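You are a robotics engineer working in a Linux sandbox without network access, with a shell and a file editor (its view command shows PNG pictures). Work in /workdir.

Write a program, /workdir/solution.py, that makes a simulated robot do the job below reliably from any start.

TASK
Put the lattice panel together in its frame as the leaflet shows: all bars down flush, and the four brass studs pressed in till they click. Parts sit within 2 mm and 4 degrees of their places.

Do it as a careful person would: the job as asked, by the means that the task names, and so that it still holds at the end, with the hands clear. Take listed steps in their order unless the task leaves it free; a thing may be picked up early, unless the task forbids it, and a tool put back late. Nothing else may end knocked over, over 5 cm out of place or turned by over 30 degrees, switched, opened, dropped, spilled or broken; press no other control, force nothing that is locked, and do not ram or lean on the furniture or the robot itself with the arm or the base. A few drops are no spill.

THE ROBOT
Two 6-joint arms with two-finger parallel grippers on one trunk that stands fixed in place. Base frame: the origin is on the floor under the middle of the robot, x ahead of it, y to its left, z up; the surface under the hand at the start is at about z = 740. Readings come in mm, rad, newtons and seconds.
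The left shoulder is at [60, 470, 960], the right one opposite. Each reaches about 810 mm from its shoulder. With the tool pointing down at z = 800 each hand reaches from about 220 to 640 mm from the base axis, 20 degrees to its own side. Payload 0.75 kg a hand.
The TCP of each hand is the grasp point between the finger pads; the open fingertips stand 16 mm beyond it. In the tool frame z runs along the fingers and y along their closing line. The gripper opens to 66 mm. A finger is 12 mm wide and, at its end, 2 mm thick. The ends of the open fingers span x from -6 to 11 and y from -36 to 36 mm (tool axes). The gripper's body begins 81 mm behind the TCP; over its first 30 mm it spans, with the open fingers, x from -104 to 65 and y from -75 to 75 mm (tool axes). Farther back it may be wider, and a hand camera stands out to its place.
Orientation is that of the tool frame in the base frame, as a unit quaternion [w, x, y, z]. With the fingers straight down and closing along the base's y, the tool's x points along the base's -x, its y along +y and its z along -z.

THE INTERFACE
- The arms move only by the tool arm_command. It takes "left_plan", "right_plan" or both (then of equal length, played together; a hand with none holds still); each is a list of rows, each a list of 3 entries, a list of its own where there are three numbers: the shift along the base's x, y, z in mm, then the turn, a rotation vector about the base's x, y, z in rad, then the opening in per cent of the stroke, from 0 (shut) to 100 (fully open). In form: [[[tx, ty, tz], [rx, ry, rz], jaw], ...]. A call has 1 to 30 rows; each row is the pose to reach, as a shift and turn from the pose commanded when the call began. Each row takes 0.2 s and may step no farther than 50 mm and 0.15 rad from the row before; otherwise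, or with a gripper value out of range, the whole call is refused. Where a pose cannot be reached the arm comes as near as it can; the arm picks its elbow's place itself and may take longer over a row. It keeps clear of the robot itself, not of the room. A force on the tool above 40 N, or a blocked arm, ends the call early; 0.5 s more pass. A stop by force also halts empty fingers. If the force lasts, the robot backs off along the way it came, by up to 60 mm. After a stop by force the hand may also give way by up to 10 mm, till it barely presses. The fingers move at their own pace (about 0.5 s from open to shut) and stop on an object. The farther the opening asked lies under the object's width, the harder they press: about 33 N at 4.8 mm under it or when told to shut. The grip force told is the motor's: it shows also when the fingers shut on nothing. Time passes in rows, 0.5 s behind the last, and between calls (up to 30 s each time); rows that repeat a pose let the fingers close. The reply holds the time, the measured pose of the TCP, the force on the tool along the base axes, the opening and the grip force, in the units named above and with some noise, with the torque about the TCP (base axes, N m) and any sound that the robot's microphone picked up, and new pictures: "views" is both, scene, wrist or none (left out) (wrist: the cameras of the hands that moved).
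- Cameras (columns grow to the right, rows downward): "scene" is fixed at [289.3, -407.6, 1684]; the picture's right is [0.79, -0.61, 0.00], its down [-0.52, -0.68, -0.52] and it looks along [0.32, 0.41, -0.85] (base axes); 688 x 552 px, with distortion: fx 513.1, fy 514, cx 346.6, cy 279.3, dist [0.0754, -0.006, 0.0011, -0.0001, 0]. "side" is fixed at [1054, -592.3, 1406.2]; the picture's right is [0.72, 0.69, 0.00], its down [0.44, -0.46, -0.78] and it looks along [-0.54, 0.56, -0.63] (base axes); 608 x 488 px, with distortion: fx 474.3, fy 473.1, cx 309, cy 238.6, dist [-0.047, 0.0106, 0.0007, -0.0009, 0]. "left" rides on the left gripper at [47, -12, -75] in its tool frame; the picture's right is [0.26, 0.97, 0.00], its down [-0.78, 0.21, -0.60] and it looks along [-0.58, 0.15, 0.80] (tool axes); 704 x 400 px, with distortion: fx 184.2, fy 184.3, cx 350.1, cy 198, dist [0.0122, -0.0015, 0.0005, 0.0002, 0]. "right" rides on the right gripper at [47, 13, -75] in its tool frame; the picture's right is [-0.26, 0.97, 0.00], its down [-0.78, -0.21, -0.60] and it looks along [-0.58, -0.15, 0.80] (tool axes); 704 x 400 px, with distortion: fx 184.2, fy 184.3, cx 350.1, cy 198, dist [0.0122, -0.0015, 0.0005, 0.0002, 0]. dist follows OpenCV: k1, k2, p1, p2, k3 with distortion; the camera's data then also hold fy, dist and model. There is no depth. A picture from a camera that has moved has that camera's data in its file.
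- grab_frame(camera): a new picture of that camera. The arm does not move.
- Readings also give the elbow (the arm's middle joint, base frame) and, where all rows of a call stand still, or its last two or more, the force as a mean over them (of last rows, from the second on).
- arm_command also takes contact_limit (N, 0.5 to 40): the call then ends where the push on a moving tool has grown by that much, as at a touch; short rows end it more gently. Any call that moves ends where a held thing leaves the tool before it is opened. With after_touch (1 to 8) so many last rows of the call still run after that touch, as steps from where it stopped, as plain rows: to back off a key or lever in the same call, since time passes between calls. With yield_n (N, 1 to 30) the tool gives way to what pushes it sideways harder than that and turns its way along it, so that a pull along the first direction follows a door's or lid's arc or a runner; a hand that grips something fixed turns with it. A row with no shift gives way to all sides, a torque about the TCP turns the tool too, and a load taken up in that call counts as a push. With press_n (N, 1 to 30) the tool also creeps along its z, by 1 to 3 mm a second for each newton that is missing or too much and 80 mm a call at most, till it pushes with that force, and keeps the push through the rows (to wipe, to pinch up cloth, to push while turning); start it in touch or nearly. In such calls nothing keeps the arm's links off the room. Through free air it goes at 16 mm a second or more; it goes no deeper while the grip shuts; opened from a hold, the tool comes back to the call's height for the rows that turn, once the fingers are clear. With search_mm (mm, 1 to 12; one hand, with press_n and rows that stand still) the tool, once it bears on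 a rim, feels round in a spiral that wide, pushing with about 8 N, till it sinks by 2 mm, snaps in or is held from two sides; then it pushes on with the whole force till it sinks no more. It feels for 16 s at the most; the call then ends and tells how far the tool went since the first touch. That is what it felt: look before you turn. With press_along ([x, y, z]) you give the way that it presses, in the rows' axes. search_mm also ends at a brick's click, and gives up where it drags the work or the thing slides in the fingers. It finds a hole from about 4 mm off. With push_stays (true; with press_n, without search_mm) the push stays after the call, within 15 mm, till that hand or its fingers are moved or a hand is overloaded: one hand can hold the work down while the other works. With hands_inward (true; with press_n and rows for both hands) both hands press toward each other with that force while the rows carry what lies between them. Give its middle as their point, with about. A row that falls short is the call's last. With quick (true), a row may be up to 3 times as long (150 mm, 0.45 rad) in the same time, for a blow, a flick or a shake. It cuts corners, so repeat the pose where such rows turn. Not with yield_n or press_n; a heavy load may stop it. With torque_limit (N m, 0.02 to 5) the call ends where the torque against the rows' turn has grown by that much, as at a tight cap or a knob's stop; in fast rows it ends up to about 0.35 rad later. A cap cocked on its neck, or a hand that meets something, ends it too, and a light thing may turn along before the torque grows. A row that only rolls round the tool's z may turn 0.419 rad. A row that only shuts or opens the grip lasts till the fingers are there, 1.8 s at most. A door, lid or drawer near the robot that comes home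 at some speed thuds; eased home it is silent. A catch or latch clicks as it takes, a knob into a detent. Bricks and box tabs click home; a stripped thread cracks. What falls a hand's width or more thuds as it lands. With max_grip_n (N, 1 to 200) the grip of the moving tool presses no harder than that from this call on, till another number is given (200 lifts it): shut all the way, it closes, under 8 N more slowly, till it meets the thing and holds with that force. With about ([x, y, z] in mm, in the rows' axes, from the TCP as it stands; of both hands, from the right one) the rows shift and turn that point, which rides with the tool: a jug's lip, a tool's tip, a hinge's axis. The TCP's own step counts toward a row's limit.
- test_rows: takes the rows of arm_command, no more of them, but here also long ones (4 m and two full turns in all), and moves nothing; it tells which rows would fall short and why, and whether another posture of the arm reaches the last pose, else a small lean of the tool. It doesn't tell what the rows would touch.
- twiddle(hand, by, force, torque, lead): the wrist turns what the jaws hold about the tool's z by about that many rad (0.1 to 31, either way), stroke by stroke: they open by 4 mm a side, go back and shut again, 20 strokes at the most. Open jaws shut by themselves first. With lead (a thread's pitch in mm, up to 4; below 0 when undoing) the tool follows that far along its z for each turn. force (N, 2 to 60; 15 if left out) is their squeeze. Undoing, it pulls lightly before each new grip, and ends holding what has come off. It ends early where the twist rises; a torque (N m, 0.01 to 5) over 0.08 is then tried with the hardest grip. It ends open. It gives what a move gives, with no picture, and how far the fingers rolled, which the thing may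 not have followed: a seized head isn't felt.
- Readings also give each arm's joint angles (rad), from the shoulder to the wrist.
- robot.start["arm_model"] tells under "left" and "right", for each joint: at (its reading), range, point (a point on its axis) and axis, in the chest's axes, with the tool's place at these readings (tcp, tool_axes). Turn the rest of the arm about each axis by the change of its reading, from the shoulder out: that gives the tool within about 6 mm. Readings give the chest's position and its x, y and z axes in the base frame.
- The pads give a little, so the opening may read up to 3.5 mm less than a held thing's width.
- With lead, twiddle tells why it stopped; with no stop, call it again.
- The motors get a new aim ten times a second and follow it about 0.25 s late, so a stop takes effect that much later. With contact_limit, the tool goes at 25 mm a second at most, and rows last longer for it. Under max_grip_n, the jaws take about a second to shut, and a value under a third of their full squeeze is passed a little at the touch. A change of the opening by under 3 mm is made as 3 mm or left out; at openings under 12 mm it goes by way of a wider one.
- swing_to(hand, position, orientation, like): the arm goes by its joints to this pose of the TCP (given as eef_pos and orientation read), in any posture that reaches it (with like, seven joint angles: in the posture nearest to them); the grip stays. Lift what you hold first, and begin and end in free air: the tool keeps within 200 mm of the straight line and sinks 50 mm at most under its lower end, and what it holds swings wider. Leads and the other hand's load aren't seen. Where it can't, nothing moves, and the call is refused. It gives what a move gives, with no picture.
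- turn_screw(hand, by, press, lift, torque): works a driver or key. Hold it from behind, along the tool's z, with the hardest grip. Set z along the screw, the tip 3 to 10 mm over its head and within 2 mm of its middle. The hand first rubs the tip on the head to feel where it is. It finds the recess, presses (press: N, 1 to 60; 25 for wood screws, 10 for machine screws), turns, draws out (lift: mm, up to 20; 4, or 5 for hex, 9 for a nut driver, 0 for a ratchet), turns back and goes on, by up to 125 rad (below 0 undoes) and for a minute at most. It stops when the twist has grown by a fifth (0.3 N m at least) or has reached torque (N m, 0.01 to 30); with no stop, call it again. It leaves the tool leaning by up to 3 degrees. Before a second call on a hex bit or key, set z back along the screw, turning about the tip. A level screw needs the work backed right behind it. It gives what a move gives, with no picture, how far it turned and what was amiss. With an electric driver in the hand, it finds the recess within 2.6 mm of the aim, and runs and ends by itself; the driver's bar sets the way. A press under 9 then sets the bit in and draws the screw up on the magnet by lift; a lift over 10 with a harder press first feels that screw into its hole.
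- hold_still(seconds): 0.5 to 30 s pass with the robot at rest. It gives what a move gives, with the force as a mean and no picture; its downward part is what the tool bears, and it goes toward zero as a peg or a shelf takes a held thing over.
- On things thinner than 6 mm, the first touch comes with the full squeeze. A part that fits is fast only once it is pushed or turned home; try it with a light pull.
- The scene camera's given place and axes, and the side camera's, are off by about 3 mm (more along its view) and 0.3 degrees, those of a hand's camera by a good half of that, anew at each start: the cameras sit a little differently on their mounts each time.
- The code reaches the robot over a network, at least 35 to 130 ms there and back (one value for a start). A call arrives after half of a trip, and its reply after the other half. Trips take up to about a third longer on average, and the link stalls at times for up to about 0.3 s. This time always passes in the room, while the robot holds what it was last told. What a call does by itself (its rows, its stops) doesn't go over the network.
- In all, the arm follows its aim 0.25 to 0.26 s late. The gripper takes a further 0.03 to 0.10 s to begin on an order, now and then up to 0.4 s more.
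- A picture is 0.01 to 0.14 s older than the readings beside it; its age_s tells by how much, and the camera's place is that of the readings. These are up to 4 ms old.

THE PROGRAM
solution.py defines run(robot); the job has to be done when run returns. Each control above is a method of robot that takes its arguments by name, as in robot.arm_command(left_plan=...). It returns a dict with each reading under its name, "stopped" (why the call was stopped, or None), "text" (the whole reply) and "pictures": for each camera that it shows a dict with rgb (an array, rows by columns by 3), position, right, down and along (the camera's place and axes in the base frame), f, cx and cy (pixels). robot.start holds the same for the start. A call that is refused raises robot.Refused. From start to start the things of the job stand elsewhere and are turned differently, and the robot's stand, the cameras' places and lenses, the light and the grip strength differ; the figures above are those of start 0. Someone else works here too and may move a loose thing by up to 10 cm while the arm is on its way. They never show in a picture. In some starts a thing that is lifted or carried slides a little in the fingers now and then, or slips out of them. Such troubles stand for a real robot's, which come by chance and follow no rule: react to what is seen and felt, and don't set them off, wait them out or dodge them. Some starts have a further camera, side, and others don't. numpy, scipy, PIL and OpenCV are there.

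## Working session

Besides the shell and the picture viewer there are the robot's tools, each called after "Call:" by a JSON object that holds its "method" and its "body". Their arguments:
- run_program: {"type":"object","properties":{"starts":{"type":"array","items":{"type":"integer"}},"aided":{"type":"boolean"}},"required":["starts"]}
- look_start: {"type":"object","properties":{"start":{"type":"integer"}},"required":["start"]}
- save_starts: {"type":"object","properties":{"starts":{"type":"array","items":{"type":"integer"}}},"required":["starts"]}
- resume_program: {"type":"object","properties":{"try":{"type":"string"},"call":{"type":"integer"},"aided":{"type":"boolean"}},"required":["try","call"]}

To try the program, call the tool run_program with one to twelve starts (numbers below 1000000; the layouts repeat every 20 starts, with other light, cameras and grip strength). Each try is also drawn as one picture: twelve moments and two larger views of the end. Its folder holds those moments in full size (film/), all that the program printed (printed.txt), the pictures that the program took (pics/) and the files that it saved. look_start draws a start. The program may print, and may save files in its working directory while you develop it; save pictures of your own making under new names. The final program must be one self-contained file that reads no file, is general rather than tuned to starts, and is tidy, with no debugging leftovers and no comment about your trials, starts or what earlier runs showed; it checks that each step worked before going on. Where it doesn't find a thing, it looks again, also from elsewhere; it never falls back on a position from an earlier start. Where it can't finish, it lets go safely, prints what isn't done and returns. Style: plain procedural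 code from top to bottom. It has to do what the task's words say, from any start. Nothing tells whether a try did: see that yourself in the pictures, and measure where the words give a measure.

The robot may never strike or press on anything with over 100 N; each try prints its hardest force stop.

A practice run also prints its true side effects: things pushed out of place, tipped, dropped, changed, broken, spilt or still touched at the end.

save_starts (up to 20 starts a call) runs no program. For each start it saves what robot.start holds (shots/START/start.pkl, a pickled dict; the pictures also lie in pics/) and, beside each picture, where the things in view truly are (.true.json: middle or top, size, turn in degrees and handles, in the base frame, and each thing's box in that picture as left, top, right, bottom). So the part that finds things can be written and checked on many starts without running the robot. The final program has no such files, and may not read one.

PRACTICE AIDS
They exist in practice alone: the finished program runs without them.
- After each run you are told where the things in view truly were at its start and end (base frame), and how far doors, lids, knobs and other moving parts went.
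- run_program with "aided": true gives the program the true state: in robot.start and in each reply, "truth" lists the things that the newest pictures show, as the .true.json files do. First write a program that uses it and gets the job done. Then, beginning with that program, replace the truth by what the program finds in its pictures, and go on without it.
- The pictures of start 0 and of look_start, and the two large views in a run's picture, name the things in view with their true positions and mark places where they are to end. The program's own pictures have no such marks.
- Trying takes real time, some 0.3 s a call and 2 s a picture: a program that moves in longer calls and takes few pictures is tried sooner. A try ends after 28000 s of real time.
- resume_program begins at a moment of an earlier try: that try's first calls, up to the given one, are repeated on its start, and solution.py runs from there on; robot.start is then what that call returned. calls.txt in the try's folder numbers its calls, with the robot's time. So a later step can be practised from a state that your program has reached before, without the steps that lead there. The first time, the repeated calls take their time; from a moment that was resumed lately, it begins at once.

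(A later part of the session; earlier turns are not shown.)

```bash
cd /workdir; cat src/30_arms.py src/40_look.py
```

```text
# ---------------------------------------------------------------- the arms

STROKE = 66.0
TOUCH = np.zeros(3)             # the force of a move that may end against something
TIP = 17.0                      # from the TCP to the fingertips
FRICTION = np.array([5.0, 16.0, 8.5, 3.0, 2.5, 5.0]) * 1e-3    # how far an aim must lead its joint to move it
SAG = np.array([0.0, 4.6, 2.8, 8.0, 7.0, 0.0]) * 1e-5         # rad for each mm of lever
STIFFNESS = np.array([43.0, 265.0, 227.0, 10.4, 37.0, 10.4]) * 1e3     # N mm for each rad

# Likely errors of the readings: of each joint, then (shift and turn) of the shoulder's place, of the
# camera on its mount, and what is left over at one spot. An arm's "errors" are learnt from its pictures.
ERROR_SIZES = np.r_[0.02, 0.012, 0.015, 0.05, 0.015, 0.05, 10.0, 10.0, 4.0, np.repeat([0.006, 2.0, 0.004, 0.5, 0.0025], 3)]


def arm_of(robot, hand):
    model, chest = robot.start["arm_model"][hand], np.array(robot.start["chest position"])
    used = np.flatnonzero(np.any(model["axis"], axis=1))
    axes = np.array(model["axis"])[used]
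    arm = {"robot": robot, "hand": hand, "used": used,
           "at": np.array(model["at"])[used], "range": np.array(model["range"])[used],
           "axes": axes / np.linalg.norm(axes, axis=1)[:, None], "points": np.array(model["point"])[used] + chest,
           "tool": pose_of(model["tcp"] + chest, Rotation.from_matrix(np.transpose(model["tool_axes"])).as_matrix()),
           "good looks": 0, "clicks": 0, "opening": STROKE, "lag": np.zeros(6), "errors": np.zeros(24), "doubt": np.diag(ERROR_SIZES ** 2)}
    arm["forearm"] = length(arm["tool"][:3, 3] - arm["points"][4])
    take_reading(arm, robot.start)
    arm["mount"] = inverse(arm["read"]) @ camera_of(robot.start["pictures"][hand])["pose"]
    return arm


def forward(arm, joints):
    """The tool's pose by the arm's model, and each joint's axis and place."""
    pose, axes, places = np.eye(4), np.zeros((6, 3)), np.zeros((6, 3))
    for i, spin in enumerate(turn(arm["axes"] * (joints - arm["at"])[:, None])):
        point = arm["points"][i]
        axes[i], places[i] = pose[:3, :3] @ arm["axes"][i], apply(pose, point)
        pose = pose @ pose_of(point - spin @ point, spin)
    return pose @ arm["tool"], axes, places


def jacobian_of(arm, joints):
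    pose, axes, places = forward(arm, joints)
    return pose, np.vstack([np.cross(axes, pose[:3, 3] - places).T, axes.T])


def carried(offset):
    """Turns a nudge about one point into the same nudge about a point that lies offset from it."""
    matrix = np.eye(6)
    matrix[:3, 3:] = np.cross(np.eye(3), offset).T
    return matrix


def drift(arm, pose):
    return carried(pose[:3, 3] - arm["points"][1]) @ arm["errors"][6:12] + arm["errors"][18:]


def tool_pose(arm, joints=None):
    """Where the tool truly is at these readings (or at the latest)."""
    pose = forward(arm, (arm["joints"] if joints is None else joints) + arm["errors"][:6])[0]
    return nudged(pose, drift(arm, pose))


def solve(arm, goal):
    """The readings at which the tool is truly at the goal, elbow up; None if it is out of reach."""
    pose = nudged(goal, -drift(arm, goal))
    shoulder, elbow, wrist = arm["points"][[1, 2, 4]]
    upper, lower = length(elbow - shoulder), length(wrist - elbow)
    ray = pose[:3, 3] - pose[:3, 2] * arm["forearm"] - shoulder
    if not 200 < length(ray) < upper + lower - 2:
        return None
    joints = arm["at"].copy()
    for sign, span in ((-1, wrist - shoulder), (1, ray)):
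        reach = length(span)
        rise = np.arcsin(span[2] / reach) + np.arccos((upper ** 2 + reach ** 2 - lower ** 2) / (2 * upper * reach))
        bend = np.arccos((reach ** 2 - upper ** 2 - lower ** 2) / (2 * upper * lower))
        joints[:3] += sign * np.array([np.arctan2(span[1], span[0]) * arm["axes"][0, 2], -rise, bend])
    joints[3:] = 0
    rest = forward(arm, joints)[0][:3, :3].T @ pose[:3, :3]
    joints[3:] = np.arctan2(rest[1, 2], rest[0, 2]), np.arccos(rest[2, 2].clip(-1, 1)), np.arctan2(rest[2, 1], -rest[2, 0])
    joints[[3, 5]] *= arm["axes"][0, 2]
    reached, jacobian = jacobian_of(arm, joints)
    joints += np.linalg.solve(jacobian.T @ jacobian + 1e-4 * np.eye(6), jacobian.T @ difference(pose, reached)) - arm["errors"][:6]
    inside = np.all((joints > arm["range"][:, 0] + 0.04) & (joints < arm["range"][:, 1] - 0.04))
    return joints if inside else None


def sag(arm, joints):
    """How far each joint comes to rest beyond its aim."""
    pose, axes, places = forward(arm, joints)
    weight_at = 0.75 * places[4] + 0.25 * pose[:3, 3]
    return -SAG * np.cross(axes, weight_at - places)[:, 2] + arm["lag"]


def effort(arm, joints, force):
    """How far the aims must lie beyond the joints for the fingertips to push with this force."""
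    pose, axes, places = forward(arm, joints)
    return np.cross(axes, apply(pose, UP * TIP) - places) @ force / STIFFNESS


def take_reading(arm, reply):
    w, x, y, z = reply[arm["hand"] + "_orientation"]
    arm["read"] = pose_of(reply[arm["hand"] + "_eef_pos"], Rotation.from_quat([x, y, z, w]).as_matrix())
    joints = np.array(reply[arm["hand"] + "_joint angles"])[arm["used"]]
    pose, jacobian = jacobian_of(arm, joints)
    weights = np.array([3.0, 3.0, 3.0, 800.0, 800.0, 800.0])
    jacobian = jacobian * weights[:, None]
    arm["joints"] = joints + np.linalg.solve(jacobian.T @ jacobian + 1e6 * np.eye(6), jacobian.T @ (weights * difference(arm["read"], pose)))
    arm["gap"], arm["force"] = reply[arm["hand"] + "_opening"], np.array(reply[arm["hand"] + "_contact_force"])


def take_control(arm):
    """Give the arm an aim that is known, where it stands: rows are told from the last aim."""
    arm["aim"] = arm["joints"] - sag(arm, arm["joints"])
    pose, like = forward(arm, arm["aim"])[0], np.zeros(7)
    like[arm["used"]] = arm["aim"]
    x, y, z, w = Rotation.from_matrix(pose[:3, :3]).as_quat()
    with suppress(arm["robot"].Refused):
        take_reading(arm, arm["robot"].swing_to(hand=arm["hand"], position=pose[:3, 3].tolist(), orientation=[w, x, y, z], like=like.tolist()))


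def rows_between(arm, start, goal, speed):
    """Joint angles on the way from start to goal, no more than one row's step apart."""
    marks = [forward(arm, start + (goal - start) * share)[0] for share in (0, 0.5, 1)]
    step = 2 * np.max([np.abs(difference(a, b)) for a, b in zip(marks, marks[1:])], axis=0)
    count = int(np.ceil(max(length(step[:3]) / speed, length(step[3:]) / (0.003 * max(speed, 36)), 0.01)))
    return list(start + (goal - start) * np.arange(1, count + 1)[:, None] / count)


def send(arm, aims, opening=None):
    """Play joint aims, one a row. Tells whether they were played to the end."""
    aims = sum((rows_between(arm, a, b, 47) for a, b in zip([arm["aim"]] + aims, aims)), [])
    arm["opening"] = arm["opening"] if opening is None else opening
    for first in range(0, len(aims), 30):
        start, part = forward(arm, arm["aim"])[0], aims[first:first + 30]
        steps = [difference(forward(arm, aim)[0], start) for aim in part]
        rows = [[step[:3].tolist(), step[3:].tolist(), 100 * arm["opening"] / STROKE] for step in steps]
        try:
            reply = arm["robot"].arm_command(**{arm["hand"] + "_plan": rows})
        except arm["robot"].Refused:
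            return False
        take_reading(arm, reply)
        arm["aim"] = part[-1].copy()
        arm["clicks"] += any(word in str(reply.get("heard")) for word in ("snap", "click"))
        if reply["stopped"]:
            take_control(arm)
            return False
    return True


def drive(arm, path, speed=36.0, opening=None, force=None):
    """Take the joints along a path, leading each by its friction, and end with that lead taken off.

    A force is given where something may be touched. Moves in free air teach the arm its lag.
    """
    aims, here, lead = [], arm["joints"], np.zeros(6)
    push = 0 if force is None else effort(arm, path[-1], force)
    for goal in path:
        lead = (lead + 4 * (goal - here)).clip(-FRICTION, FRICTION)
        aims += [joints - sag(arm, joints) + lead + push for joints in rows_between(arm, here, goal, speed)]
        here = goal
    played = send(arm, aims + [aims[-1], here - sag(arm, here) + push], opening)
    if played and force is None:
        arm["lag"] += 0.15 * (arm["joints"] - here).clip(-0.01, 0.01)
    return played


def path_between(arm, start, goal):
    """Joint angles that take the wrist along a straight line while the tool turns evenly; None if there are none."""
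    wrists = [pose[:3, 3] - pose[:3, 2] * arm["forearm"] for pose in (start, goal)]
    spin = difference(goal, start)[3:]
    count = int(np.ceil(max(length(wrists[1] - wrists[0]) / 70, length(spin) / 0.22, 0.01)))
    path = []
    for share in np.arange(1, count + 1) / count:
        axes = turn(spin * share) @ start[:3, :3]
        path.append(solve(arm, pose_of(wrists[0] + (wrists[1] - wrists[0]) * share + axes[:, 2] * arm["forearm"], axes)))
        if path[-1] is None:
            return None
    return path


def path_through(arm, goals):
    path = [arm["joints"]]
    for start, goal in zip([tool_pose(arm)] + goals, goals):
        leg = path_between(arm, start, goal)
        if leg is None:
            return None
        path += leg
    return path[1:] if np.abs(np.diff(path, axis=0)).max() < 1.2 else None


def move(arm, *goals, **options):
    path = path_through(arm, list(goals))
    return path is not None and drive(arm, path, **options)


def settle(arm, goal, place, limits, reach=0.0, **options):
    """Bring the tool to its goal, till the points reach away from place along its x are within limits along its axes."""
    ends, joints = apply(place, [[reach, 0, 0], [-reach, 0, 0]]), solve(arm, goal)
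    for tries_left in range(5, -1, -1):
        miss = (apply(tool_pose(arm) @ inverse(goal), ends) - ends) @ place[:3, :3]
        if np.all(np.abs(miss) < limits) or joints is None or not tries_left:
            return np.all(np.abs(miss) < 2 * np.array(limits))
        drive(arm, [joints], **options)


def grip(arm, opening):
    return send(arm, [arm["aim"]] * 2, opening)


# ---------------------------------------------------------------- looking

def spread_in(axes, sizes):
    return (np.kron(np.eye(2), axes) * sizes)[:, np.flatnonzero(sizes)]


LYING_STUD = spread_in(np.eye(3), (3, 3, 0, 0, 0, 0.25))


def spread_of(thing):
    """The ways in which a thing may lie off its believed pose."""
    if thing["state"] == "held":
        lever = -thing["pose"][:3, :3] @ thing["hold"]["pads"]
        return carried(lever) @ spread_in(tool_pose(thing["arm"])[:3, :3], (2, 0.3, 2, 0.003, 0.02, 0.003))
    if thing["kind"] == "stud" and not upright(thing["pose"]):
        return LYING_STUD
    sizes = {"fixed": (0, 0, 0, 0, 0, 0), "loose": (3, 3, 0, 0, 0, 0.015), "home": (0.4, 0.4, 0, 0, 0, 0.002)}
    return spread_in(turn(UP * yaw_of(thing["pose"])), sizes[thing["state"]])


def squared(grip, hold):
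    """A thing's pose in the tool's axes, once the pads have centred it and turned it flat to themselves."""
    across, pads = grip[:3, :3] @ hold["across"], apply(grip, hold["pads"]) * [1, 0, 1]
    spin = np.cross(across, [0, np.sign(across[1]), 0])
    axes = turn(spin * np.arcsin(length(spin)) / (length(spin) + 1e-12)) @ grip[:3, :3]
    return pose_of(pads - axes @ hold["pads"], axes)


def look(arm, things):
    """Take a picture with the arm's camera; learn from it where the arm and the things in view are."""
    camera = camera_of(arm["robot"].grab_frame(camera=arm["hand"])["pictures"][arm["hand"]])
    errors, doubt = arm["errors"], arm["doubt"]
    errors[18:], doubt[18:], doubt[:, 18:] = 0, 0, 0
    doubt[18:, 18:] = np.diag(ERROR_SIZES[18:] ** 2)
    tool = tool_pose(arm)
    camera["pose"] = expected = tool @ nudged(arm["mount"], errors[12:18])
    hide_fingers(camera, tool, arm["gap"])
    at_camera = carried(expected[:3, 3] - tool[:3, 3])
    effect = np.hstack([at_camera @ jacobian_of(arm, arm["joints"] + errors[:6])[1], carried(expected[:3, 3] - arm["points"][1]),
                        np.kron(np.eye(2), tool[:3, :3]), at_camera])
    prior = effect @ doubt @ effect.T
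    spread = np.linalg.cholesky(prior)
    for thing in things:
        thing["held"] = thing["state"] == "held"
        if thing["held"]:
            thing["pose"] = tool @ squared(thing["grip"], thing["hold"])
        thing.update(spread=spread_of(thing), seen=0, match=0.0)
    best = None
    for step in ([np.zeros(6)] if np.trace(prior[3:, 3:]) < 0.012 ** 2 else best_steps(camera, things, camera, spread)):
        trial = dict(camera, pose=nudged(expected, step)), [dict(thing) for thing in things]
        fit(*trial, spread, (10, 7, 5, 3, 2, 2))
        best = trial if best is None or trial[0]["match"] > best[0]["match"] else best
        if best[0]["match"] > 0.6:
            break
    camera, found = best
    if camera["match"] > 0.45:
        gain = doubt @ effect.T @ np.linalg.inv(prior)
        errors += gain @ difference(camera["pose"], expected)
        doubt += gain @ (camera["doubt"] - prior) @ gain.T
        arm["good looks"] += 1
    else:
        camera["pose"] = expected
    for thing, now in zip(things, found):
        thing.update(seen=now["seen"], match=now["match"])
        if camera["match"] > 0.45 and now["seen"] > 15 and now["match"] > 0.45:
            thing["pose"] = now["pose"]
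            if thing["held"]:
                thing["grip"] = inverse(tool_pose(arm)) @ now["pose"]
    return camera


def refit(camera, things, thing, guesses, spread, reaches=(7, 5, 3, 2, 2)):
    """A copy of the thing, fitted to the picture from the best of the guessed poses."""
    backdrop = [dict(other, backdrop=True, spread=np.zeros((6, 0)), held=False) for other in things if other is not thing]
    trials = [dict(thing, pose=guess, spread=spread, unsure=False, held=False) for guess in guesses]
    for trial in trials:
        fit(dict(camera), [trial] + backdrop, np.zeros((6, 0)), reaches)
    return max(trials, key=lambda trial: trial["match"] * trial["seen"] / (trial["seen"] + 20))


def make_sure(camera, things, part):
    """Search round a part's believed pose if the picture did not bear that out. Tells whether it is seen."""
    if part["match"] < 0.5 or camera["match"] <= 0.45:
        spread, alone = 2.5 * spread_of(part), [dict(thing, backdrop=thing is not part) for thing in things]
        steps = best_steps(camera, alone, next(thing for thing in alone if not thing["backdrop"]), spread)
        found = refit(camera, things, part, [nudged(part["pose"], step) for step in steps], spread)
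        if found["seen"] > 15 and found["match"] > max(0.5, part["match"] + 0.15):
            part.update(pose=found["pose"], seen=found["seen"], match=found["match"])
            if part["held"]:
                part["grip"] = inverse(tool_pose(part["arm"])) @ found["pose"]
    return part["seen"] > 15 and part["match"] > 0.45
```

```bash
cd /workdir; cat src/50_plan.py src/55_find.py
```

```text
# ---------------------------------------------------------------- planning

HALF_LENGTH = {"long": INNER[0] + TENON, "short": INNER[1] + TENON, "stud": 0.0}
HOVER = 55.0                    # how high a part is carried over its place
RELEASE = 3.0                   # how high over its seat a part is let go


def resting(kind, roll=0):
    """The pose of a part that lies on the table, rolled over by so many degrees."""
    pose = pose_of([0, 0, 0], turn(X * np.radians(roll)))
    return raised(pose, TABLE_Z - apply(pose, SHAPES[kind]["points"])[:, 2].min())


def upright(pose):
    return pose[2, 2] > 0.995


def hand_pose(tip, heading, lean, roll=0.0):
    """The tool with its fingertips at tip; they point down, ahead by lean and to the left by roll."""
    axes = turn(UP * heading) @ turn(X * roll) @ turn(-Y * lean) @ np.diag([-1.0, 1.0, -1.0])
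    return pose_of(tip - TIP * axes[:, 2], axes)


def hand_points(opening):
    """Points along the fingers and round the gripper's body, in the tool's axes."""
    share = (np.linspace(0, 1, 18) ** 1.6)[:, None, None]
    finger = (FINGER[0][:4] * (1 - share) + FINGER[0][4:] * share).reshape(-1, 3) + [0, opening / 2, 0]
    return np.vstack([finger, finger * [1, -1, 1], block((-110, -20, 70), (-78, 0, 78), (-78,)), block((65,), (-25, 25), (-63,))])


def outline_points(kind):
    shape = SHAPES[kind]
    low, high = shape["low"].min(0), shape["high"].max(0)
    return block(np.linspace(low[0], high[0], 2 + int(high[0] / 6)), (low[1], high[1]), (low[2], high[2]))


def axis_points(part, beyond=0):
    half = HALF_LENGTH[part["kind"]] + beyond
    return apply(part["pose"], np.linspace(-X, X, 1 + int(half)) * half)


def clearance(points, things):
    """The least distance from the points to any of the things."""
    least = 50.0
    for thing in things:
        shape, local = SHAPES[thing["kind"]], apply(inverse(thing["pose"]), points)
        local = local[np.all((local > shape["low"].min(0) - least) & (local < shape["high"].max(0) + least), axis=1), None]
        if len(local):
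            least = min(least, np.linalg.norm(np.maximum(shape["low"] - local, local - shape["high"]).clip(0), axis=2).min())
    return least


def side_holds(rolls, depth, costs):
    """Holds across a bar at one of its teeth, which cost more or less from the near end to the far one.

    A rolled hand tips the bar over to itself as it shuts.
    """
    holds = []
    for k, heading, lean, roll in product(range(-2, 3), (0, np.pi), np.radians(range(0, 41, 5)), np.radians(rolls)):
        ahead, c, s = np.cos(heading), np.cos(roll), abs(np.sin(roll))
        middle = X * (PITCH * k + ahead * (2.4 + 10 * np.sin(lean)))
        tip, opening = middle + UP * (HEIGHT / 2 - depth + 7 * np.sin(lean)), 25.0
        take = pose = hand_pose(tip, heading, lean)
        if roll:
            side = Y * ahead * np.sign(roll)
            normal = side * c + UP * s
            lower = middle - side * (WIDTH / 2 + 2) + UP * (HEIGHT / 2 - depth + 2 * s + 7 * np.sin(lean) * c)
            opening = WIDTH / 2 * c + HEIGHT / 2 * s + 3 - lower @ normal
            take = hand_pose(lower + normal * opening / 2, heading, lean, roll)
            pose = hand_pose(tip + UP * 10 * s, heading, lean)
        holds.append({"take": take, "pose": pose, "opening": opening, "width": WIDTH, "across": Y, "pads": X * PITCH * k,
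                      "cost": costs[2 + round(k * ahead)] + ((lean - 0.3) / 0.3) ** 2 + (roll / 0.25) ** 2 + 2 * bool(roll)})
    return holds


def tooth_holds():
    """Holds along a long bar, with a finger in the notch on either side of a tooth."""
    holds = []
    for k, heading, lean in product(range(-2, 3), (np.pi / 2, -np.pi / 2), np.radians(range(10, 41, 5))):
        pose = hand_pose(X * PITCH * k + Y * np.sin(heading) * (1 + 7 * np.cos(lean)) + UP * (1.5 + 7 * np.sin(lean)), heading, lean)
        holds.append({"take": pose, "pose": pose, "opening": PITCH - NOTCH + 6, "width": PITCH - NOTCH, "across": X,
                      "pads": X * PITCH * k + UP * 6, "cost": 3 + 0.4 * k * k + ((lean - 0.3) / 0.3) ** 2})
    return holds


def head_holds():
    """Holds on the head of a stud from all sides. Up to a lean of 60 degrees the fingers leave its underside free."""
    holds = []
    for heading, lean in product(np.radians(range(0, 360, 15)), np.radians([*range(-170, -40, 10), *range(-40, 60, 5), *range(60, 181, 10)])):
        pose = hand_pose(UP * 5, heading, lean) @ pose_of([-2, 0, 4])
        if abs(lean) < 1.1:
            pose = raised(pose, 2 - apply(pose, FINGER[0][:4])[:, 2].min())
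        holds.append({"take": pose, "pose": pose, "opening": 2 * HEAD_RADIUS + 9, "width": 2 * HEAD_RADIUS, "across": pose[:3, 1],
                      "pads": UP * 6, "cost": min(((lean - 0.3) / 0.3) ** 2, 5 + abs(lean))})
    return holds


def turning_holds(out):
    """Holds on a tooth of a fallen bar, whose teeth point to out: from all sides, but clear of the bar's back."""
    holds, blade = [], np.linspace(FINGER[0][:4], FINGER[0][4:], 140).reshape(-1, 3) * [1, 0, 1]
    for k, heading, lean, depth in product(range(-2, 3), (np.pi / 2, -np.pi / 2), np.radians(range(-170, 181, 10)), (3, -3)):
        pose = hand_pose(X * PITCH * k + 6 * out, heading, lean) @ pose_of([-2, 0, depth])
        points = apply(pose, blade)
        if pose[:3, 2] @ out < 0.7:
            pose = pose_of(out * max(0, 1 - (points[np.abs(points[:, 1]) < WIDTH / 2 + 1] @ out).min())) @ pose
            holds.append({"take": pose, "pose": pose, "opening": PITCH - NOTCH + 6, "width": PITCH - NOTCH, "across": X,
                          "pads": X * PITCH * k + 6 * out, "cost": 3 + 0.6 * k * k - 0.4 * depth})
    return holds


def fetching_holds(kind, roll, height):
    """Holds from above on a part that lies rolled over, with the fingertips this high over the table."""
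    holds, rest = [], resting(kind, roll)
    sides, steps = apply(rest, SHAPES[kind]["points"])[:, 1], range(-2, 3) if HALF_LENGTH[kind] else [0]
    for k, heading, lean in product(steps, (0, np.pi), np.radians((10, 25, 35, 45))):
        tip = [PITCH * k + np.cos(heading) * (2.4 + 7 * np.sin(lean)), (sides.min() + sides.max()) / 2, TABLE_Z + height + 7 * np.sin(lean)]
        pose = inverse(rest) @ hand_pose(tip, heading, lean)
        holds.append({"take": pose, "pose": pose, "opening": np.ptp(sides) + 10, "width": np.ptp(sides), "across": rest[1, :3],
                      "pads": X * PITCH * k, "cost": (4 if HALF_LENGTH[kind] else 12) + 0.6 * k * k + ((lean - 0.3) / 0.3) ** 2})
    return holds


HOLDS = {"long": side_holds([0], 21, (1, 0.3, 0, 1.3, 3)) + tooth_holds(), "short": side_holds([0], 17, (0, 3, 3, 4, 5)), "stud": head_holds()}
ROUGH_HOLDS = {kind: side_holds([-35, -25, -15, 0, 15, 25, 35], 21, (1, 0.3, 0, 1.3, 3)) * (kind != "stud") for kind in HOLDS}
FALLEN_HOLDS = {kind: turning_holds(out) + fetching_holds(kind, 90, 3) + fetching_holds(kind, 180, 11) for kind, out in (("long", UP), ("short", -UP))}
FALLEN_HOLDS["stud"] = HOLDS["stud"] + fetching_holds("stud", STUD_TILT, 1.5)

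# How far rolled over a fallen part is let go on the table, in degrees, and what that costs. It then tips on by itself.
TUMBLES = {"long": {10: 20, 20: 22, 90: 50, 105: 53, 135: 55, 180: 80}, "stud": {STUD_TILT: 20, 90: 35, 105: 45, 180: 80}}
TUMBLES["short"] = TUMBLES["long"]


def strain(arm, tool, things, opening):
    """What it costs to work at this pose of the tool: little when it is well in reach and clear of the things."""
    shoulder = arm["points"][1] + arm["errors"][6:9]
    stretch = max(length(tool[:3, 3] + UP * rise - tool[:3, 2] * arm["forearm"] - shoulder) for rise in (0, HOVER))
    joints = solve(arm, tool) if stretch < 592 else None
    if joints is None or joints[4] < 0.3 or abs(joints[5]) > 2.6:
        return np.inf
    points = apply(tool, hand_points(opening))
    room = min(clearance(points, things), 5 * (points[:, 2].min() - TABLE_Z))
    return np.inf if room < 0.5 else (max(0, stretch - 567) / 7) ** 2 + max(0, 5 - room) + 6 * max(0, 0.6 - joints[4]) + 0.1 * joints[5] ** 2


def best_carry(arms, things, part, places, holds):
    """The cheapest way for one hand to take the part to one of the places: (cost, arm, hold, place)."""
    others = [thing for thing in things if thing is not part]
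    best, least = (np.inf, None, None, None), min([np.inf] + [extra for extra, _ in places])
    for hold, arm in product(sorted(holds, key=lambda hold: hold["cost"]), arms):
        if hold["cost"] + least < best[0]:
            cost = hold["cost"] + strain(arm, part["pose"] @ hold["take"], others, hold["opening"])
            for extra, place in places:
                if cost + extra < best[0]:
                    total = cost + extra + strain(arm, raised(place, RELEASE) @ hold["pose"], others, hold["width"] + 7)
                    best = (total, arm, hold, place) if total < best[0] else best
    return best


def turned_ways(kind, place, cost=0.0):
    """All the ways round that a part may lie at a place, each with a cost."""
    return [(cost, nudged(place, np.r_[0, 0, 0, UP * yaw])) for yaw in np.radians(range(0, 360, 15 if kind == "stud" else 180))]


def holes_of(frame):
    return [frame @ pose_of(corner) for corner in block(*[(half, -half) for half in INNER + RAIL / 2], (HEIGHT / 2,))]


def table_places(things, part, roll=0):
    """Free places on the table between the robot and the frame, for a part that is rolled over by so many degrees."""
    ground, others = raised(things[0]["pose"], -things[0]["pose"][2, 3]), [thing for thing in things if thing is not part]
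    places = [ground @ pose_of([x, -INNER[1] - RAIL - gap, 0]) @ resting(part["kind"], roll) for gap in (55, 90, 125, 160) for x in (0, 50, -50, 100)]
    return [place for place in places if clearance(apply(place, outline_points(part["kind"])), others) > 22][:10 if roll else 4]


def relay_places(things, part):
    """Free places to stand a part on its way: a stud in a hole, a bar on the table."""
    others = [thing for thing in things[1:] if thing is not part]
    holes = [hole for hole in holes_of(things[0]["pose"]) if clearance(apply(hole, [UP * HEAD_HEIGHT / 2]), others) > 5]
    return holes if part["kind"] == "stud" else table_places(things, part)


def plan_carry(arms, things, part, slot):
    """The next carry on a part's way to its slot: (cost, arm, hold, place, last).

    It goes straight there or to a relay; a fallen part may first have to be turned over on the table.
    """
    kind, others = part["kind"], [thing for thing in things if thing is not part]
    best = (np.inf, None, None, None, False)
    if kind == "stud" or upright(part["pose"]):
        best = best_carry(arms, things, part, turned_ways(kind, slot), HOLDS[kind]) + (True,)
        onward = []
        for place in relay_places(things, part) if best[0] > 9 else []:
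            cost = best_carry(arms, others, {"pose": place}, turned_ways(kind, slot), HOLDS[kind])[0]
            onward += turned_ways(kind, place, 6 + cost)
        relay = best_carry(arms, things, part, onward, HOLDS[kind] + ROUGH_HOLDS[kind]) + (False,)
        best = relay if relay[0] < best[0] else best
    if best[0] > 30 and not upright(part["pose"]):
        onward = [way for roll, cost in TUMBLES[kind].items() for rank, place in enumerate(table_places(things, part, roll))
                  for way in turned_ways(kind, place, cost + 0.3 * rank)]
        tumble = best_carry(arms, things, part, onward, FALLEN_HOLDS[kind]) + (False,)
        best = tumble if tumble[0] < best[0] else best
    return best


def withdrawn(arm, tool, rise, back):
    toward = (arm["points"][1] - tool[:3, 3]) * [1, 0.5, 0]
    return pose_of(tool[:3, 3] + UP * rise + toward * back / length(toward), tool[:3, :3])


def oversteps(things, points):
    """How far points lie too low over the parts, too near the robot's trunk, and too near the leaflet."""
    x, y, z = apply(inverse(things[0]["pose"]), points).T if things else np.zeros((3, 1))
    leaflet = y - INNER[1] - RAIL - 20 - 0.35 * z - 2 * (np.abs(x) - 290).clip(0)
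    return np.array([TABLE_Z + HOVER - 10 - points[:, 2].min(), 130 - points[:, 0].min(), leaflet.max()])


def travel(arm, things, goal, opening=None):
    """Go to a pose over the table by a way on which the hand and its load stay clear. Tells whether it got there."""
    load = [apply(thing["grip"], outline_points(thing["kind"])) for thing in things if thing["state"] == "held"]
    points = np.vstack([hand_points(STROKE)] + load)
    too_low = oversteps(things, apply(tool_pose(arm), points))[0]
    if too_low > 2:
        move(arm, raised(tool_pose(arm), too_low + 8), speed=15)
    start = tool_pose(arm)
    allowed = np.max([oversteps(things, apply(pose, points)) for pose in (start, goal)], axis=0).clip(0) + 3
    for rise, back in ((0, 0), (0, 50), (25, 15), (25, 80), (55, 40), (55, 130), (90, 90), (90, 200), (150, 150)):
        vias = [solve(arm, withdrawn(arm, pose, rise, back)) for pose in (start, goal)] if rise or back else []
        path = [joints for joints in vias if joints is not None] + [solve(arm, goal)]
        if path[-1] is not None:
            way = np.vstack([np.linspace(a, b, 14) for a, b in zip([arm["joints"]] + path, path)])
            if all(np.all(oversteps(things, apply(tool_pose(arm, joints), points)) < allowed) for joints in way):
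                return drive(arm, path, opening=opening)
    return False


def park(arm, things):
    """Fold the arm away to its own side."""
    shoulder = arm["points"][1]
    rest = hand_pose([shoulder[0] + 190, 0.95 * shoulder[1], TABLE_Z + 170], 0.0, 0.0)
    return length(difference(tool_pose(arm), rest)[:3]) < 40 or travel(arm, things, rest)


# ---------------------------------------------------------------- finding things

CELL = 2.0
AREA = np.dstack(np.meshgrid(np.arange(170, 900, CELL), np.arange(-600, 640, CELL)))    # the table within reach
COUNTS = {"long": len(LONG_PLACES), "short": len(SHORT_PLACES), "stud": len(HOLDER_PLACES)}
TOP_TONES = {"frame": (-0.2, 0.48), "long": (0.15, 0.7), "short": (0.55, 0.38)}
ON_TABLE = spread_in(np.eye(3), (3, 3, 0, 0, 0, 0.03))


def brass_of(camera):
    """The pixels that show brass, which is yellower than any of the woods, or a highlight on it."""
    red, green, blue = camera["image"].transpose(2, 0, 1)
    yellow = green - blue - 0.6 * (red - green).clip(0) > 0.068 * (red + green + blue + 0.3)
    highlight = (green > camera["glare"][1] * 0.93) & (cv2.dilate(yellow.astype(np.uint8), np.ones((7, 7))) > 0)
    return ((yellow | highlight) & ~camera["hidden"]).astype(np.float32)


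def likeness(camera, kind, level):
    """For each cell of the area: how much the picture shows the colour of this kind at that level."""
    pixels = project(camera, apply(inverse(camera["pose"]), np.dstack([AREA, np.full(AREA.shape[:2], level)])))
    if kind == "stud":
        like = sample(brass_of(camera), pixels)
    else:
        like = np.exp(-0.5 * (((tone(sample(camera["image"], pixels)) - TOP_TONES[kind]) / 0.22) ** 2).sum(2))
    return (like * in_view(camera, pixels)).astype(np.float32)


def top_view(kind, poses):
    """The level of some parts' tops, and weights that count for these tops and against a band round them."""
    reach = int(max(np.abs(apply(pose, SHAPES[kind]["points"])[:, :2]).sum(1).max() for pose in poses) / CELL) + 7
    cells, depth = CELL * np.arange(-reach, reach + 1), 12 if kind == "stud" else 2
    far = cast(UP * (TABLE_Z + 1e4), block(cells, cells, (-1e4,)), [{"kind": kind, "pose": pose} for pose in poses])[0]
    heights = 1e4 * (1 - far).reshape(len(cells), -1).T
    top = (heights > heights.max() - depth).astype(np.float32)
    band = cv2.dilate(top, np.ones((11, 11), np.uint8)) - cv2.dilate(top, np.ones((5, 5), np.uint8))
    return TABLE_Z + heights.max() - depth / 3, top / top.sum() - 1.8 * band / band.sum()


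def sightings(camera, kind, poses, count):
    """Shifts and turns on the table that bring these parts to where the picture looks most like them: (score, pose)."""
    level, weights = top_view(kind, poses)
    like, middle = likeness(camera, kind, level), (len(weights) - 1) / 2
    best, yaws = np.zeros_like(like), np.zeros_like(like)
    for yaw in np.arange(0, 180 if abs(poses[0][2, 2]) > 0.9 else 360, 2.5):
        turned = cv2.warpAffine(weights, cv2.getRotationMatrix2D((middle, middle), -yaw, 1), weights.shape)
        score = cv2.filter2D(like, -1, turned, borderType=cv2.BORDER_CONSTANT)
        yaws[score > best], best = yaw, np.maximum(best, score)
    peaks = np.argwhere((best > 0.25) & (best == cv2.dilate(best, np.ones((9, 9), np.uint8))))
    peaks = sorted(map(tuple, peaks), key=lambda peak: -best[peak])[:count]
    return [(best[peak], flat_pose(*AREA[peak], 0, np.radians(yaws[peak]))) for peak in peaks]


def missing(things, kind):
    return COUNTS[kind] - sum(thing["kind"] == kind for thing in things)


def find_frame(camera, things):
    """Put the frame first among the things, its y pointing away from the robot."""
    for _, place in sightings(camera, "frame", [resting("frame")], 3):
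        pose = place @ resting("frame") @ flat_pose(0, 0, 0, np.pi * (place[0, 1] < 0))
        frame = refit(camera, [], {"kind": "frame", "state": "fixed"}, [pose], ON_TABLE)
        if frame["match"] > 0.45:
            return things.append(frame)


def find_holder(camera, things):
    """Find the holder by the row of studs that stand in it."""
    top = pose_of(UP * (TABLE_Z + HOLDER_HEIGHT))
    row = [top @ pose_of(X * x) for x in HOLDER_PLACES]
    for score, place in sightings(camera, "stud", row, 1):
        guesses = [nudged(place @ top, np.r_[shift, 0, 0, 0]) for shift in block((-7, 0, 7), (-7, 0, 7), (0,))]
        holder = refit(camera, things, {"kind": "holder", "state": "loose"}, guesses, ON_TABLE, (3, 2, 2))
        if score > 0.45 and holder["match"] > 0.45:
            things += [holder] + [{"kind": "stud", "state": "loose", "pose": holder["pose"] @ pose_of(X * x)} for x in HOLDER_PLACES]


def find_bars(camera, things, kind):
    """Add the bars that lie on the table and are not known yet: upright, unless another way up suits clearly better."""
    bars = []
    for roll in (0, 90, 180):
        rest = resting(kind, roll)
        for _, place in sightings(camera, kind, [rest], 14):
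            if clearance(axis_points({"kind": kind, "pose": place @ rest}), things) > 2:
                bar = refit(camera, things, {"kind": kind, "state": "loose"}, [place @ rest], ON_TABLE, (3, 2, 2))
                bars += [bar] * bool(bar["match"] > 0.55 and bar["seen"] > 25)
    for bar in sorted(bars, key=lambda bar: -bar["match"] * bar["seen"] / (bar["seen"] + 20) - 0.05 * upright(bar["pose"])):
        if missing(things, kind) and clearance(axis_points(bar), things) > 4:
            things.append(bar)


def find_all(camera, things):
    """Add whatever the picture shows of the frame, the holder and the bars that are not known yet."""
    if not things:
        find_frame(camera, things)
    if things and not any(thing["kind"] == "holder" for thing in things):
        find_holder(camera, things)
    for kind in ("short", "long"):
        if things and missing(things, kind):
            find_bars(camera, things, kind)


def ray_at(camera, ray, level):
    return camera["pose"][:3, 3] + ray * (level - camera["pose"][2, 3]) / ray[2]


def off_ray(camera, ray, pose):
    """How far the head of a stud at this pose is from a ray of the camera."""
    return length(np.cross(apply(pose, UP * HEAD_HEIGHT / 2) - camera["pose"][:3, 3], ray)) / length(ray)


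def across_ray(camera, ray):
    """Two steps across the ray that each move it by a millimetre near the table."""
    return np.linalg.svd(ray[None])[2][1:] * ray[2] / (TABLE_Z + 15 - camera["pose"][2, 3])


def stray_brass(camera, things):
    """Rays to the brass patches of a stud's size that no known stud accounts for, the fullest first."""
    lens, found = np.vstack([np.c_[np.diag(camera["focal"]), camera["centre"]], UP]), []
    patches = cv2.morphologyEx(brass_of(camera).astype(np.uint8), cv2.MORPH_OPEN, np.ones((3, 3)))
    for outline in cv2.findContours(patches, cv2.RETR_EXTERNAL, cv2.CHAIN_APPROX_NONE)[0]:
        rays = cv2.convertPointsToHomogeneous(cv2.undistortPoints(outline.astype(float), lens, np.array(camera["dist"])))[:, 0]
        rays = rays @ camera["pose"][:3, :3].T / np.linalg.norm(rays, axis=1)[:, None]
        ray = (rays.min(0) + rays.max(0)) / 2
        spot = ray_at(camera, ray, TABLE_Z + 15)[:2]
        narrow, wide = sorted(cv2.minAreaRect((rays @ np.linalg.pinv(across_ray(camera, ray))).astype(np.float32))[1])
        known = any(thing["kind"] == "stud" and off_ray(camera, ray, thing["pose"]) < 14 for thing in things)
        if ray[2] < 0 and 7 < narrow and wide < 45 and np.all((spot > AREA[0, 0]) & (spot < AREA[-1, -1])) and not known:
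            found.append((-narrow, tuple(ray)))
    return [np.array(ray) for _, ray in sorted(found)]


def stud_guesses(camera, things, ray):
    """The ways a stud may lie along the ray: on the table or on top of a thing."""
    rests = [flat_pose(0, 0, 0, yaw) @ resting("stud", roll) for roll in (STUD_TILT, 90) for yaw in np.radians(range(0, 360, 20))]
    guesses = []
    for rise in (0, HOLDER_HEIGHT, HEIGHT):
        spot = ray_at(camera, ray, TABLE_Z + rise + HEAD_RADIUS)
        depths = cast(spot + UP * 1e3, block((-5, 0, 5), (-5, 0, 5), (-1e3,)), things)[0] * 1e3 - 1e3
        if np.any(np.abs(depths - HEAD_RADIUS) < 2):
            guesses += [pose_of(np.r_[spot[:2] - 3 * rest[:2, 2], rise]) @ rest for rest in rests + [resting("stud", 180)]]
    return guesses


def stud_near(camera, things, spot, believed=()):
    """The unknown stud that a close picture shows near the spot, or None. Its outline must cover the brass pixels."""
    rays = [ray for ray in stray_brass(camera, things) if off_ray(camera, ray, pose_of(spot)) < 45]
    if not rays:
        return None
    ray, eye = rays[0], camera["pose"][:3, 3]
    holes = holes_of(things[0]["pose"]) + [thing["pose"] @ pose_of(X * x) for thing in things if thing["kind"] == "holder" for x in HOLDER_PLACES]
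    guesses = [(0.12, raised(hole, PROUD / 2), spread_in(np.eye(3), (1, 1, 2, 0, 0, 0))) for hole in holes if off_ray(camera, ray, hole) < 8]
    guesses += [(0.03, pose, LYING_STUD) for pose in believed] + [(0, pose, LYING_STUD) for pose in stud_guesses(camera, things, ray)]
    bundle = ray + block(np.arange(-24, 25), np.arange(-24, 25), (0,))[:, :2] @ across_ray(camera, ray)
    pixels = project(camera, bundle @ camera["pose"][:3, :3])
    bundle, pixels = bundle[in_view(camera, pixels)], pixels[in_view(camera, pixels)]
    brass, backdrop = sample(brass_of(camera), pixels[None])[0], cast(eye, bundle, things)[0]
    best = (0.62, None)
    for favour, guess, spread in guesses:
        stud = refit(camera, things, {"kind": "stud", "state": "loose"}, [guess], spread, (5, 3, 2, 2))
        covered = cast(eye, bundle, [stud])[0] < backdrop
        score = favour + np.minimum(covered, brass).sum() / np.maximum(covered, brass).sum().clip(1)
        best = (score, stud) if score > best[0] else best
    return best[1]


def viewpoints(arm, things):
    """Poses of the tool from which its camera overlooks the frame and the table on its own side."""
    side, middle = np.sign(arm["points"][1][1]), things[0]["pose"][:3, 3] if things else [560, 0, TABLE_Z]
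    views = ((-120, 110, 130, -30, 10), (-60, 100, 75, -90, 25), (-60, 220, 75, -10, 25), (-150, 330, 170, 0, 10), (-300, 130, 170, -20, 0))
    return [hand_pose(np.add(middle, [x, side * y, z]), side * np.radians(heading), np.radians(lean)) for x, y, z, heading, lean in views]


def make_way(arms, things, busy=None):
    return all([park(arm, things) for arm in arms if arm is not busy])


def displaced(camera, things, thing, beyond=0):
    """Whether the picture shows bare table along the top of a loose bar, or wood beyond its ends."""
    if thing["kind"] not in ("long", "short") or thing["state"] != "loose":
        return False
    eye, points = camera["pose"][:3, 3], axis_points(thing, beyond) + UP * (WIDTH / 2 + 3 * abs(thing["pose"][2, 2]))
    pixels = project(camera, apply(inverse(camera["pose"]), points))
    rgb = sample(camera["image"], pixels[None])[0]
    brightness, redness = tone(rgb).T
    bare = (np.abs(brightness) < 0.35) & (redness < 0.15) & np.all(rgb < camera["glare"], axis=1)
    wrong = np.where(cast(eye, points - eye, things)[1] < 0, (redness > 0.3) & (beyond > 0), bare)
    return np.sum(wrong & in_view(camera, pixels)) > 6


def search(arms, things, camera):
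    """Add the things that the picture shows; where it hints at a stud, look there closely."""
    find_all(camera, things)
    for hint in stray_brass(camera, things)[:3] if any(thing["kind"] == "holder" for thing in things) else []:
        spot = ray_at(camera, hint, TABLE_Z + 15)
        if missing(things, "stud"):
            arm, _ = reach_over(arms, things, [spot + UP * 20, spot + UP * 35 - X * 50], STROKE)
            stud = arm and stud_near(look(arm, things), things, spot)
            things += [stud] if stud else []


def survey(arms, things):
    """Check the things in the fixed camera's picture, and find those that are not known."""
    make_way(arms, things)
    camera = camera_of(arms[0]["robot"].grab_frame(camera="scene")["pictures"]["scene"])
    things[:] = [thing for thing in things if not displaced(camera, things, thing)]
    search(arms, things, camera)


def look_round(arms, things):
    """Look with the hands' cameras, while things are missing or an arm has not yet learnt its errors."""
    for arm in arms:
        for view in viewpoints(arm, things):
            wanted = arm["good looks"] < 3 or any(missing(things, kind) for kind in COUNTS)
            if wanted and make_way(arms, things, arm) and travel(arm, things, view, STROKE / 2):
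                search(arms, things, look(arm, things))
```

```bash
cd /workdir; cat src/60_bars.py src/70_studs.py
```

```text
# ---------------------------------------------------------------- taking and setting down

def lift(arm):
    move(arm, raised(tool_pose(arm), 22), speed=12)
    move(arm, raised(tool_pose(arm), HOVER - 22), speed=20)


def holding(arm, part):
    return abs(arm["gap"] - part["hold"]["width"] + 0.9) < 2.5


def forget(things, part):
    things[:] = [thing for thing in things if thing is not part]


def sight(arm, things, part):
    """Look at the part from over it. Tells whether it is there, turned as it was believed to be.

    A bar that seems to have been moved is doubted, once, for the fixed camera to see where it is.
    """
    believed, camera = part["pose"], look(arm, things)
    if part["kind"] == "stud" and not upright(believed):
        found = stud_near(camera, [thing for thing in things if thing is not part], believed[:3, 3], [part["pose"]])
        part.update(found or {})
    else:
        found = make_sure(camera, things, part)
    if not found:
        forget(things, part)
        return False
    change = difference(part["pose"], believed)
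    shifted = part["kind"] != "stud" and length(change[:3]) > 7
    part["doubted"] = not part.get("doubted") and (shifted or displaced(camera, things, part, 40))
    return not part["doubted"] and length(change[3:]) < 0.3


def take(arm, things, part, hold):
    """Pick the part up. Tells whether it is now in the hand."""
    if not (travel(arm, things, raised(part["pose"] @ hold["take"], HOVER), hold["opening"]) and sight(arm, things, part)):
        return False
    place, goal = part["pose"], part["pose"] @ hold["take"]
    above = raised(goal @ pose_of(-8 * UP), 16)
    move(arm, above, speed=25)
    settle(arm, above, place, (3, 1.2, 3))
    move(arm, goal, speed=15)
    settle(arm, goal, place, (1.2, 1.0, 1.2))
    grip(arm, 0)
    part.update(arm=arm, hold=hold, grip=inverse(hold["pose"]) @ inverse(tool_pose(arm)) @ goal)
    if holding(arm, part):
        part["state"] = "held"
    else:
        grip(arm, hold["opening"])
    lift(arm)
    return part["state"] == "held" and holding(arm, part)


def carry(arm, things, part, place):
    """Bring the held part over the place and see how it sits in the fingers."""
    in_hand = inverse(part["grip"])
    if not (travel(arm, things, raised(place, HOVER) @ in_hand) and holding(arm, part)):
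        return False
    move(arm, raised(place, 38) @ in_hand, speed=16)
    make_sure(look(arm, things), things, part)
    return holding(arm, part)


def let_go(arm, part, pose):
    """Open the hand a little and draw it up; out of the notches of a bar that was turned, it first draws back."""
    grip(arm, part["hold"]["width"] + 7)
    if not upright(pose):
        move(arm, tool_pose(arm) @ pose_of(-15 * UP), speed=4, force=TOUCH)
    part.update(state="loose", pose=pose)
    lift(arm)
    return True


def put_down(arm, things, part, place):
    """Set the held part on the table. One that is not upright may tip on, and has to be found again."""
    in_hand = inverse(part["grip"])
    move(arm, raised(place, 12) @ in_hand, speed=20)
    settle(arm, raised(place, 12) @ in_hand, place, (4, 4, 3), HALF_LENGTH[part["kind"]])
    done = move(arm, raised(place, -1) @ in_hand, speed=6, force=TOUCH) and holding(arm, part) and let_go(arm, part, place)
    if done and not upright(place):
        forget(things, part)
    return done


# ---------------------------------------------------------------- the bars

# Heights in a dip: of the leading end at first and once it is in, and of the trailing end meanwhile.
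DIPS = {"long": (19, 2, 25), "short": (25, 6, 42)}


def slanted(slot, half, heights, shift=0.0):
    """A bar over its slot with its two ends (at -half and at half) at these heights, shifted along itself."""
    return slot @ pose_of([shift, 0, np.mean(heights)], turn(Y * np.arcsin((heights[0] - heights[1]) / (2 * half))))


def end_offsets(bar, slot):
    """How far aside of its seat and how high over it the two ends of a bar are."""
    return apply(inverse(slot) @ bar["pose"], np.array([-X, X]) * HALF_LENGTH[bar["kind"]])[:, 1:].T


def rocked(arm, tool, pivot, angle):
    """The tool turned by the wrist alone, so that a point in its axes stays where it is."""
    wrist = -UP * arm["forearm"]
    return tool @ pose_of(wrist, turn((pivot - wrist) * angle / length(pivot - wrist))) @ pose_of(-wrist)


def dip(arm, bar, slot, sway):
    """Wiggle one end of the bar into its pocket, slide it against the pocket's back and wiggle the other end in.

    A long bar goes in with the end far from the fingers first; a short one with the near end, so that
    the crossings guide the rest of it one after the other.
    """
    half, far = HALF_LENGTH[bar["kind"]], 1 if bar["hold"]["pads"][0] + 20 * bar["hold"]["pose"][0, 0] < 0 else -1
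    end, (first, low, high) = far if bar["kind"] == "long" else -far, DIPS[bar["kind"]]
    leading, trailing = apply(bar["grip"], np.array([X, -X]) * end * half)
    stairs = list(zip(np.linspace(16, 7, 8), sway * np.array([0, 1, -1, 1, -1, 1, -1, 0])))
    push = 2.5 * end * slot[:3, 0]

    def goal(heights, shift):
        return slanted(slot, half, heights[::-end], end * shift) @ inverse(bar["grip"])

    move(arm, goal((first, high + 3), -4), speed=12)
    settle(arm, goal((first, high + 3), -4), slot, (1.5, 1.2, 2.5), half)
    way = [rocked(arm, goal((height, high), -4), trailing, angle) for height, angle in stairs]
    move(arm, *way, goal((low, high), -4), speed=2.4, force=TOUCH)
    move(arm, goal((low, high), 0), speed=2, force=push)
    shift = np.clip(end * (inverse(slot) @ tool_pose(arm) @ bar["grip"])[0, 3], -2, 2)
    way = [rocked(arm, goal((low + 1, height), shift), leading, angle) for height, angle in stairs]
    move(arm, *way, goal((1, 2), shift), speed=2.4, force=push)
    move(arm, goal((0, 0), shift), speed=2, force=TOUCH)


def pivoted(arm, part, angle):
    """The held part's pose if it has turned between the pads."""
    pads = apply(part["grip"], part["hold"]["pads"])
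    return tool_pose(arm) @ pose_of(pads, turn(Y * angle)) @ pose_of(-pads) @ part["grip"]


def check_grip(arm, things, part):
    """See how the held part sits in the fingers after a touch that may have turned it."""
    camera = look(arm, things)
    found = refit(camera, things, part, [pivoted(arm, part, angle) for angle in (0, -0.03, 0.03, -0.065, 0.065)], spread_of(part))
    if found["match"] > 0.4:
        part.update(pose=found["pose"], grip=inverse(tool_pose(arm)) @ found["pose"])


def seat_bar(arm, things, bar, slot):
    """Lower the held bar into its slot. Tells whether both ends have entered; if not, the bar is lifted clear again."""
    for sway in (0.018, -0.024, 0.028):
        dip(arm, bar, slot, sway)
        check_grip(arm, things, bar)
        asides, heights = end_offsets(bar, slot)
        if holding(arm, bar) and np.all((heights < 8) | (heights < HEIGHT / 2 - 0.7) & (np.abs(asides) < CHAMFER)):
            return True
        move(arm, raised(tool_pose(arm), 24), speed=12)
        if not holding(arm, bar) or length(difference(bar["grip"], inverse(bar["hold"]["pose"]))[3:]) > 0.1:
            break
    return False


def inspect(arms, things, bar, slot):
    """Look from the side at a bar that lies in or on its slot: the heights of its ends; None if no hand sees it there."""
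    half = HALF_LENGTH[bar["kind"]]
    guesses = [slanted(slot, half, heights) for heights in product((0, HEIGHT / 2), repeat=2)]
    for arm in sorted(arms, key=lambda arm: length(difference(tool_pose(arm), slot)[:3])):
        heading = -np.sign(arm["points"][1][1]) * np.radians(50)
        view = hand_pose(slot[:3, 3] + turn(UP * heading) @ [-80, 0, 105], heading, np.radians(35))
        if make_way(arms, things, arm) and travel(arm, things, view):
            found = refit(look(arm, things), things, bar, guesses, spread_in(slot[:3, :3], (0.5, 0.3, 2, 0, 0.015, 0.002)))
            if found["match"] > 0.45:
                bar["pose"] = found["pose"]
                return end_offsets(bar, slot)[1]
    return None


# ---------------------------------------------------------------- the studs

def seat_stud(arm, things, stud, hole):
    """Lower the held stud till its pin is in the hole. Tells whether it went in; if not, it is lifted clear again."""
    for aside in np.array([0 * X, 0 * X, X, Y, -X, -Y]) * 0.8:
        over, entered, down = (hole @ pose_of(aside + UP * height) @ inverse(stud["grip"]) for height in (PIN_LENGTH + 4, 7, RELEASE))
        move(arm, over, speed=12)
        settle(arm, over, raised(hole, 4), (0.8, 0.8, 2))
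        move(arm, entered, speed=4, force=TOUCH)
        if (tool_pose(arm) @ stud["grip"])[2, 3] - hole[2, 3] < PIN_LENGTH - 3.5:
            move(arm, down, speed=4, force=TOUCH)
            if holding(arm, stud) and (tool_pose(arm) @ stud["grip"])[2, 3] - hole[2, 3] < 8:
                return True
        move(arm, raised(hole, 30) @ inverse(stud["grip"]), speed=8)
        if not holding(arm, stud):
            break
        make_sure(look(arm, things), things, stud)
    return False


# ---------------------------------------------------------------- pressing home

def pressing_pose(arm, things, spot):
    """The best pose in which the shut fingertips touch the spot from above: (cost, pose)."""
    ray, best = spot - arm["points"][1], (np.inf, None)
    for lean in np.radians(range(10, 47, 4)):
        pose = hand_pose(spot, np.arctan2(ray[1], ray[0]), lean) @ pose_of(-7 * X)
        cost = strain(arm, raised(pose, 6), things, 0) + (lean / 0.3) ** 2
        best = (cost, pose) if cost < best[0] else best
    return best


def reach_over(arms, things, spots, opening=0):
    """Bring the fingertips over the first of the spots that a hand reaches: that arm, and its pose to touch the spot."""
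    for spot in spots:
        _, goal, arm = min((pressing_pose(arm, things, spot) + (arm,) for arm in arms), key=lambda choice: choice[0])
        if goal is not None and make_way(arms, things, arm) and travel(arm, things, raised(goal, 40), opening):
            return arm, goal
    return None, None


def press(arm, goal, forces):
    """Touch down at the goal and push harder step by step, keeping the fingertips on the spot. Tells whether it clicked."""
    clicks, spot = arm["clicks"], apply(goal, UP * TIP)
    move(arm, raised(goal, 4), speed=15)
    settle(arm, raised(goal, 4), pose_of(spot), (1, 1, 2))
    move(arm, raised(goal, -1), speed=3, force=TOUCH)
    joints, back = arm["joints"], np.zeros(3)
    for force in forces:
        push = effort(arm, joints, back - UP * force)
        played = send(arm, [joints - sag(arm, joints) + push + 0.7 * push.clip(-FRICTION, FRICTION)] * 3)
        slip = (apply(tool_pose(arm), UP * TIP) - spot) * [1, 1, 0]
        if arm["clicks"] > clicks or not played or length(slip) > 6:
            break
        back -= 0.8 * slip
    send(arm, [joints - sag(arm, joints)] * 2)
    lift(arm)
    return arm["clicks"] > clicks


def finish_bar(arms, things, bar, slot):
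    """See that a bar in its slot is flush, and press its higher end down if it is not. Tells whether it is."""
    for presses in range(3):
        heights = inspect(arms, things, bar, slot)
        if heights is None:
            forget(things, bar)
            return False
        if heights.max() < (3 if presses else 1.8):
            return True
        if presses == 2 or heights.max() > HEIGHT / 2 + 3:
            return False
        way = np.sign(heights[1] - heights[0]) * PITCH * X
        teeth_in = np.arange(HALF_LENGTH[bar["kind"]] // PITCH, -1, -1)
        arm, goal = reach_over(arms, things, apply(bar["pose"], np.outer(teeth_in, way) + UP * HEIGHT / 2))
        if arm:
            look(arm, things)
            press(arm, goal, (5, 10, 15))


def finish_stud(arms, things, stud, hole):
    """Press a stud that stands in its hole till it clicks. Tells whether it is home."""
    for presses in range(3):
        arm, goal = reach_over(arms, things, [apply(hole, UP * (PROUD + HEAD_HEIGHT))])
        if arm is None:
            return False
        guesses = [raised(hole, height) for height in (0, PROUD, 8)]
        found = refit(look(arm, things), things, stud, guesses, spread_in(np.eye(3), (0.3, 0.3, 2, 0, 0, 0)))
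        if found["match"] < 0.45:
            forget(things, stud)
            return False
        height = found["pose"][2, 3] - hole[2, 3]
        if presses and height < 0.45 * PROUD or press(arm, raised(goal, max(height - PROUD, 0)), range(8, 41, 4)):
            return True
    return False
```

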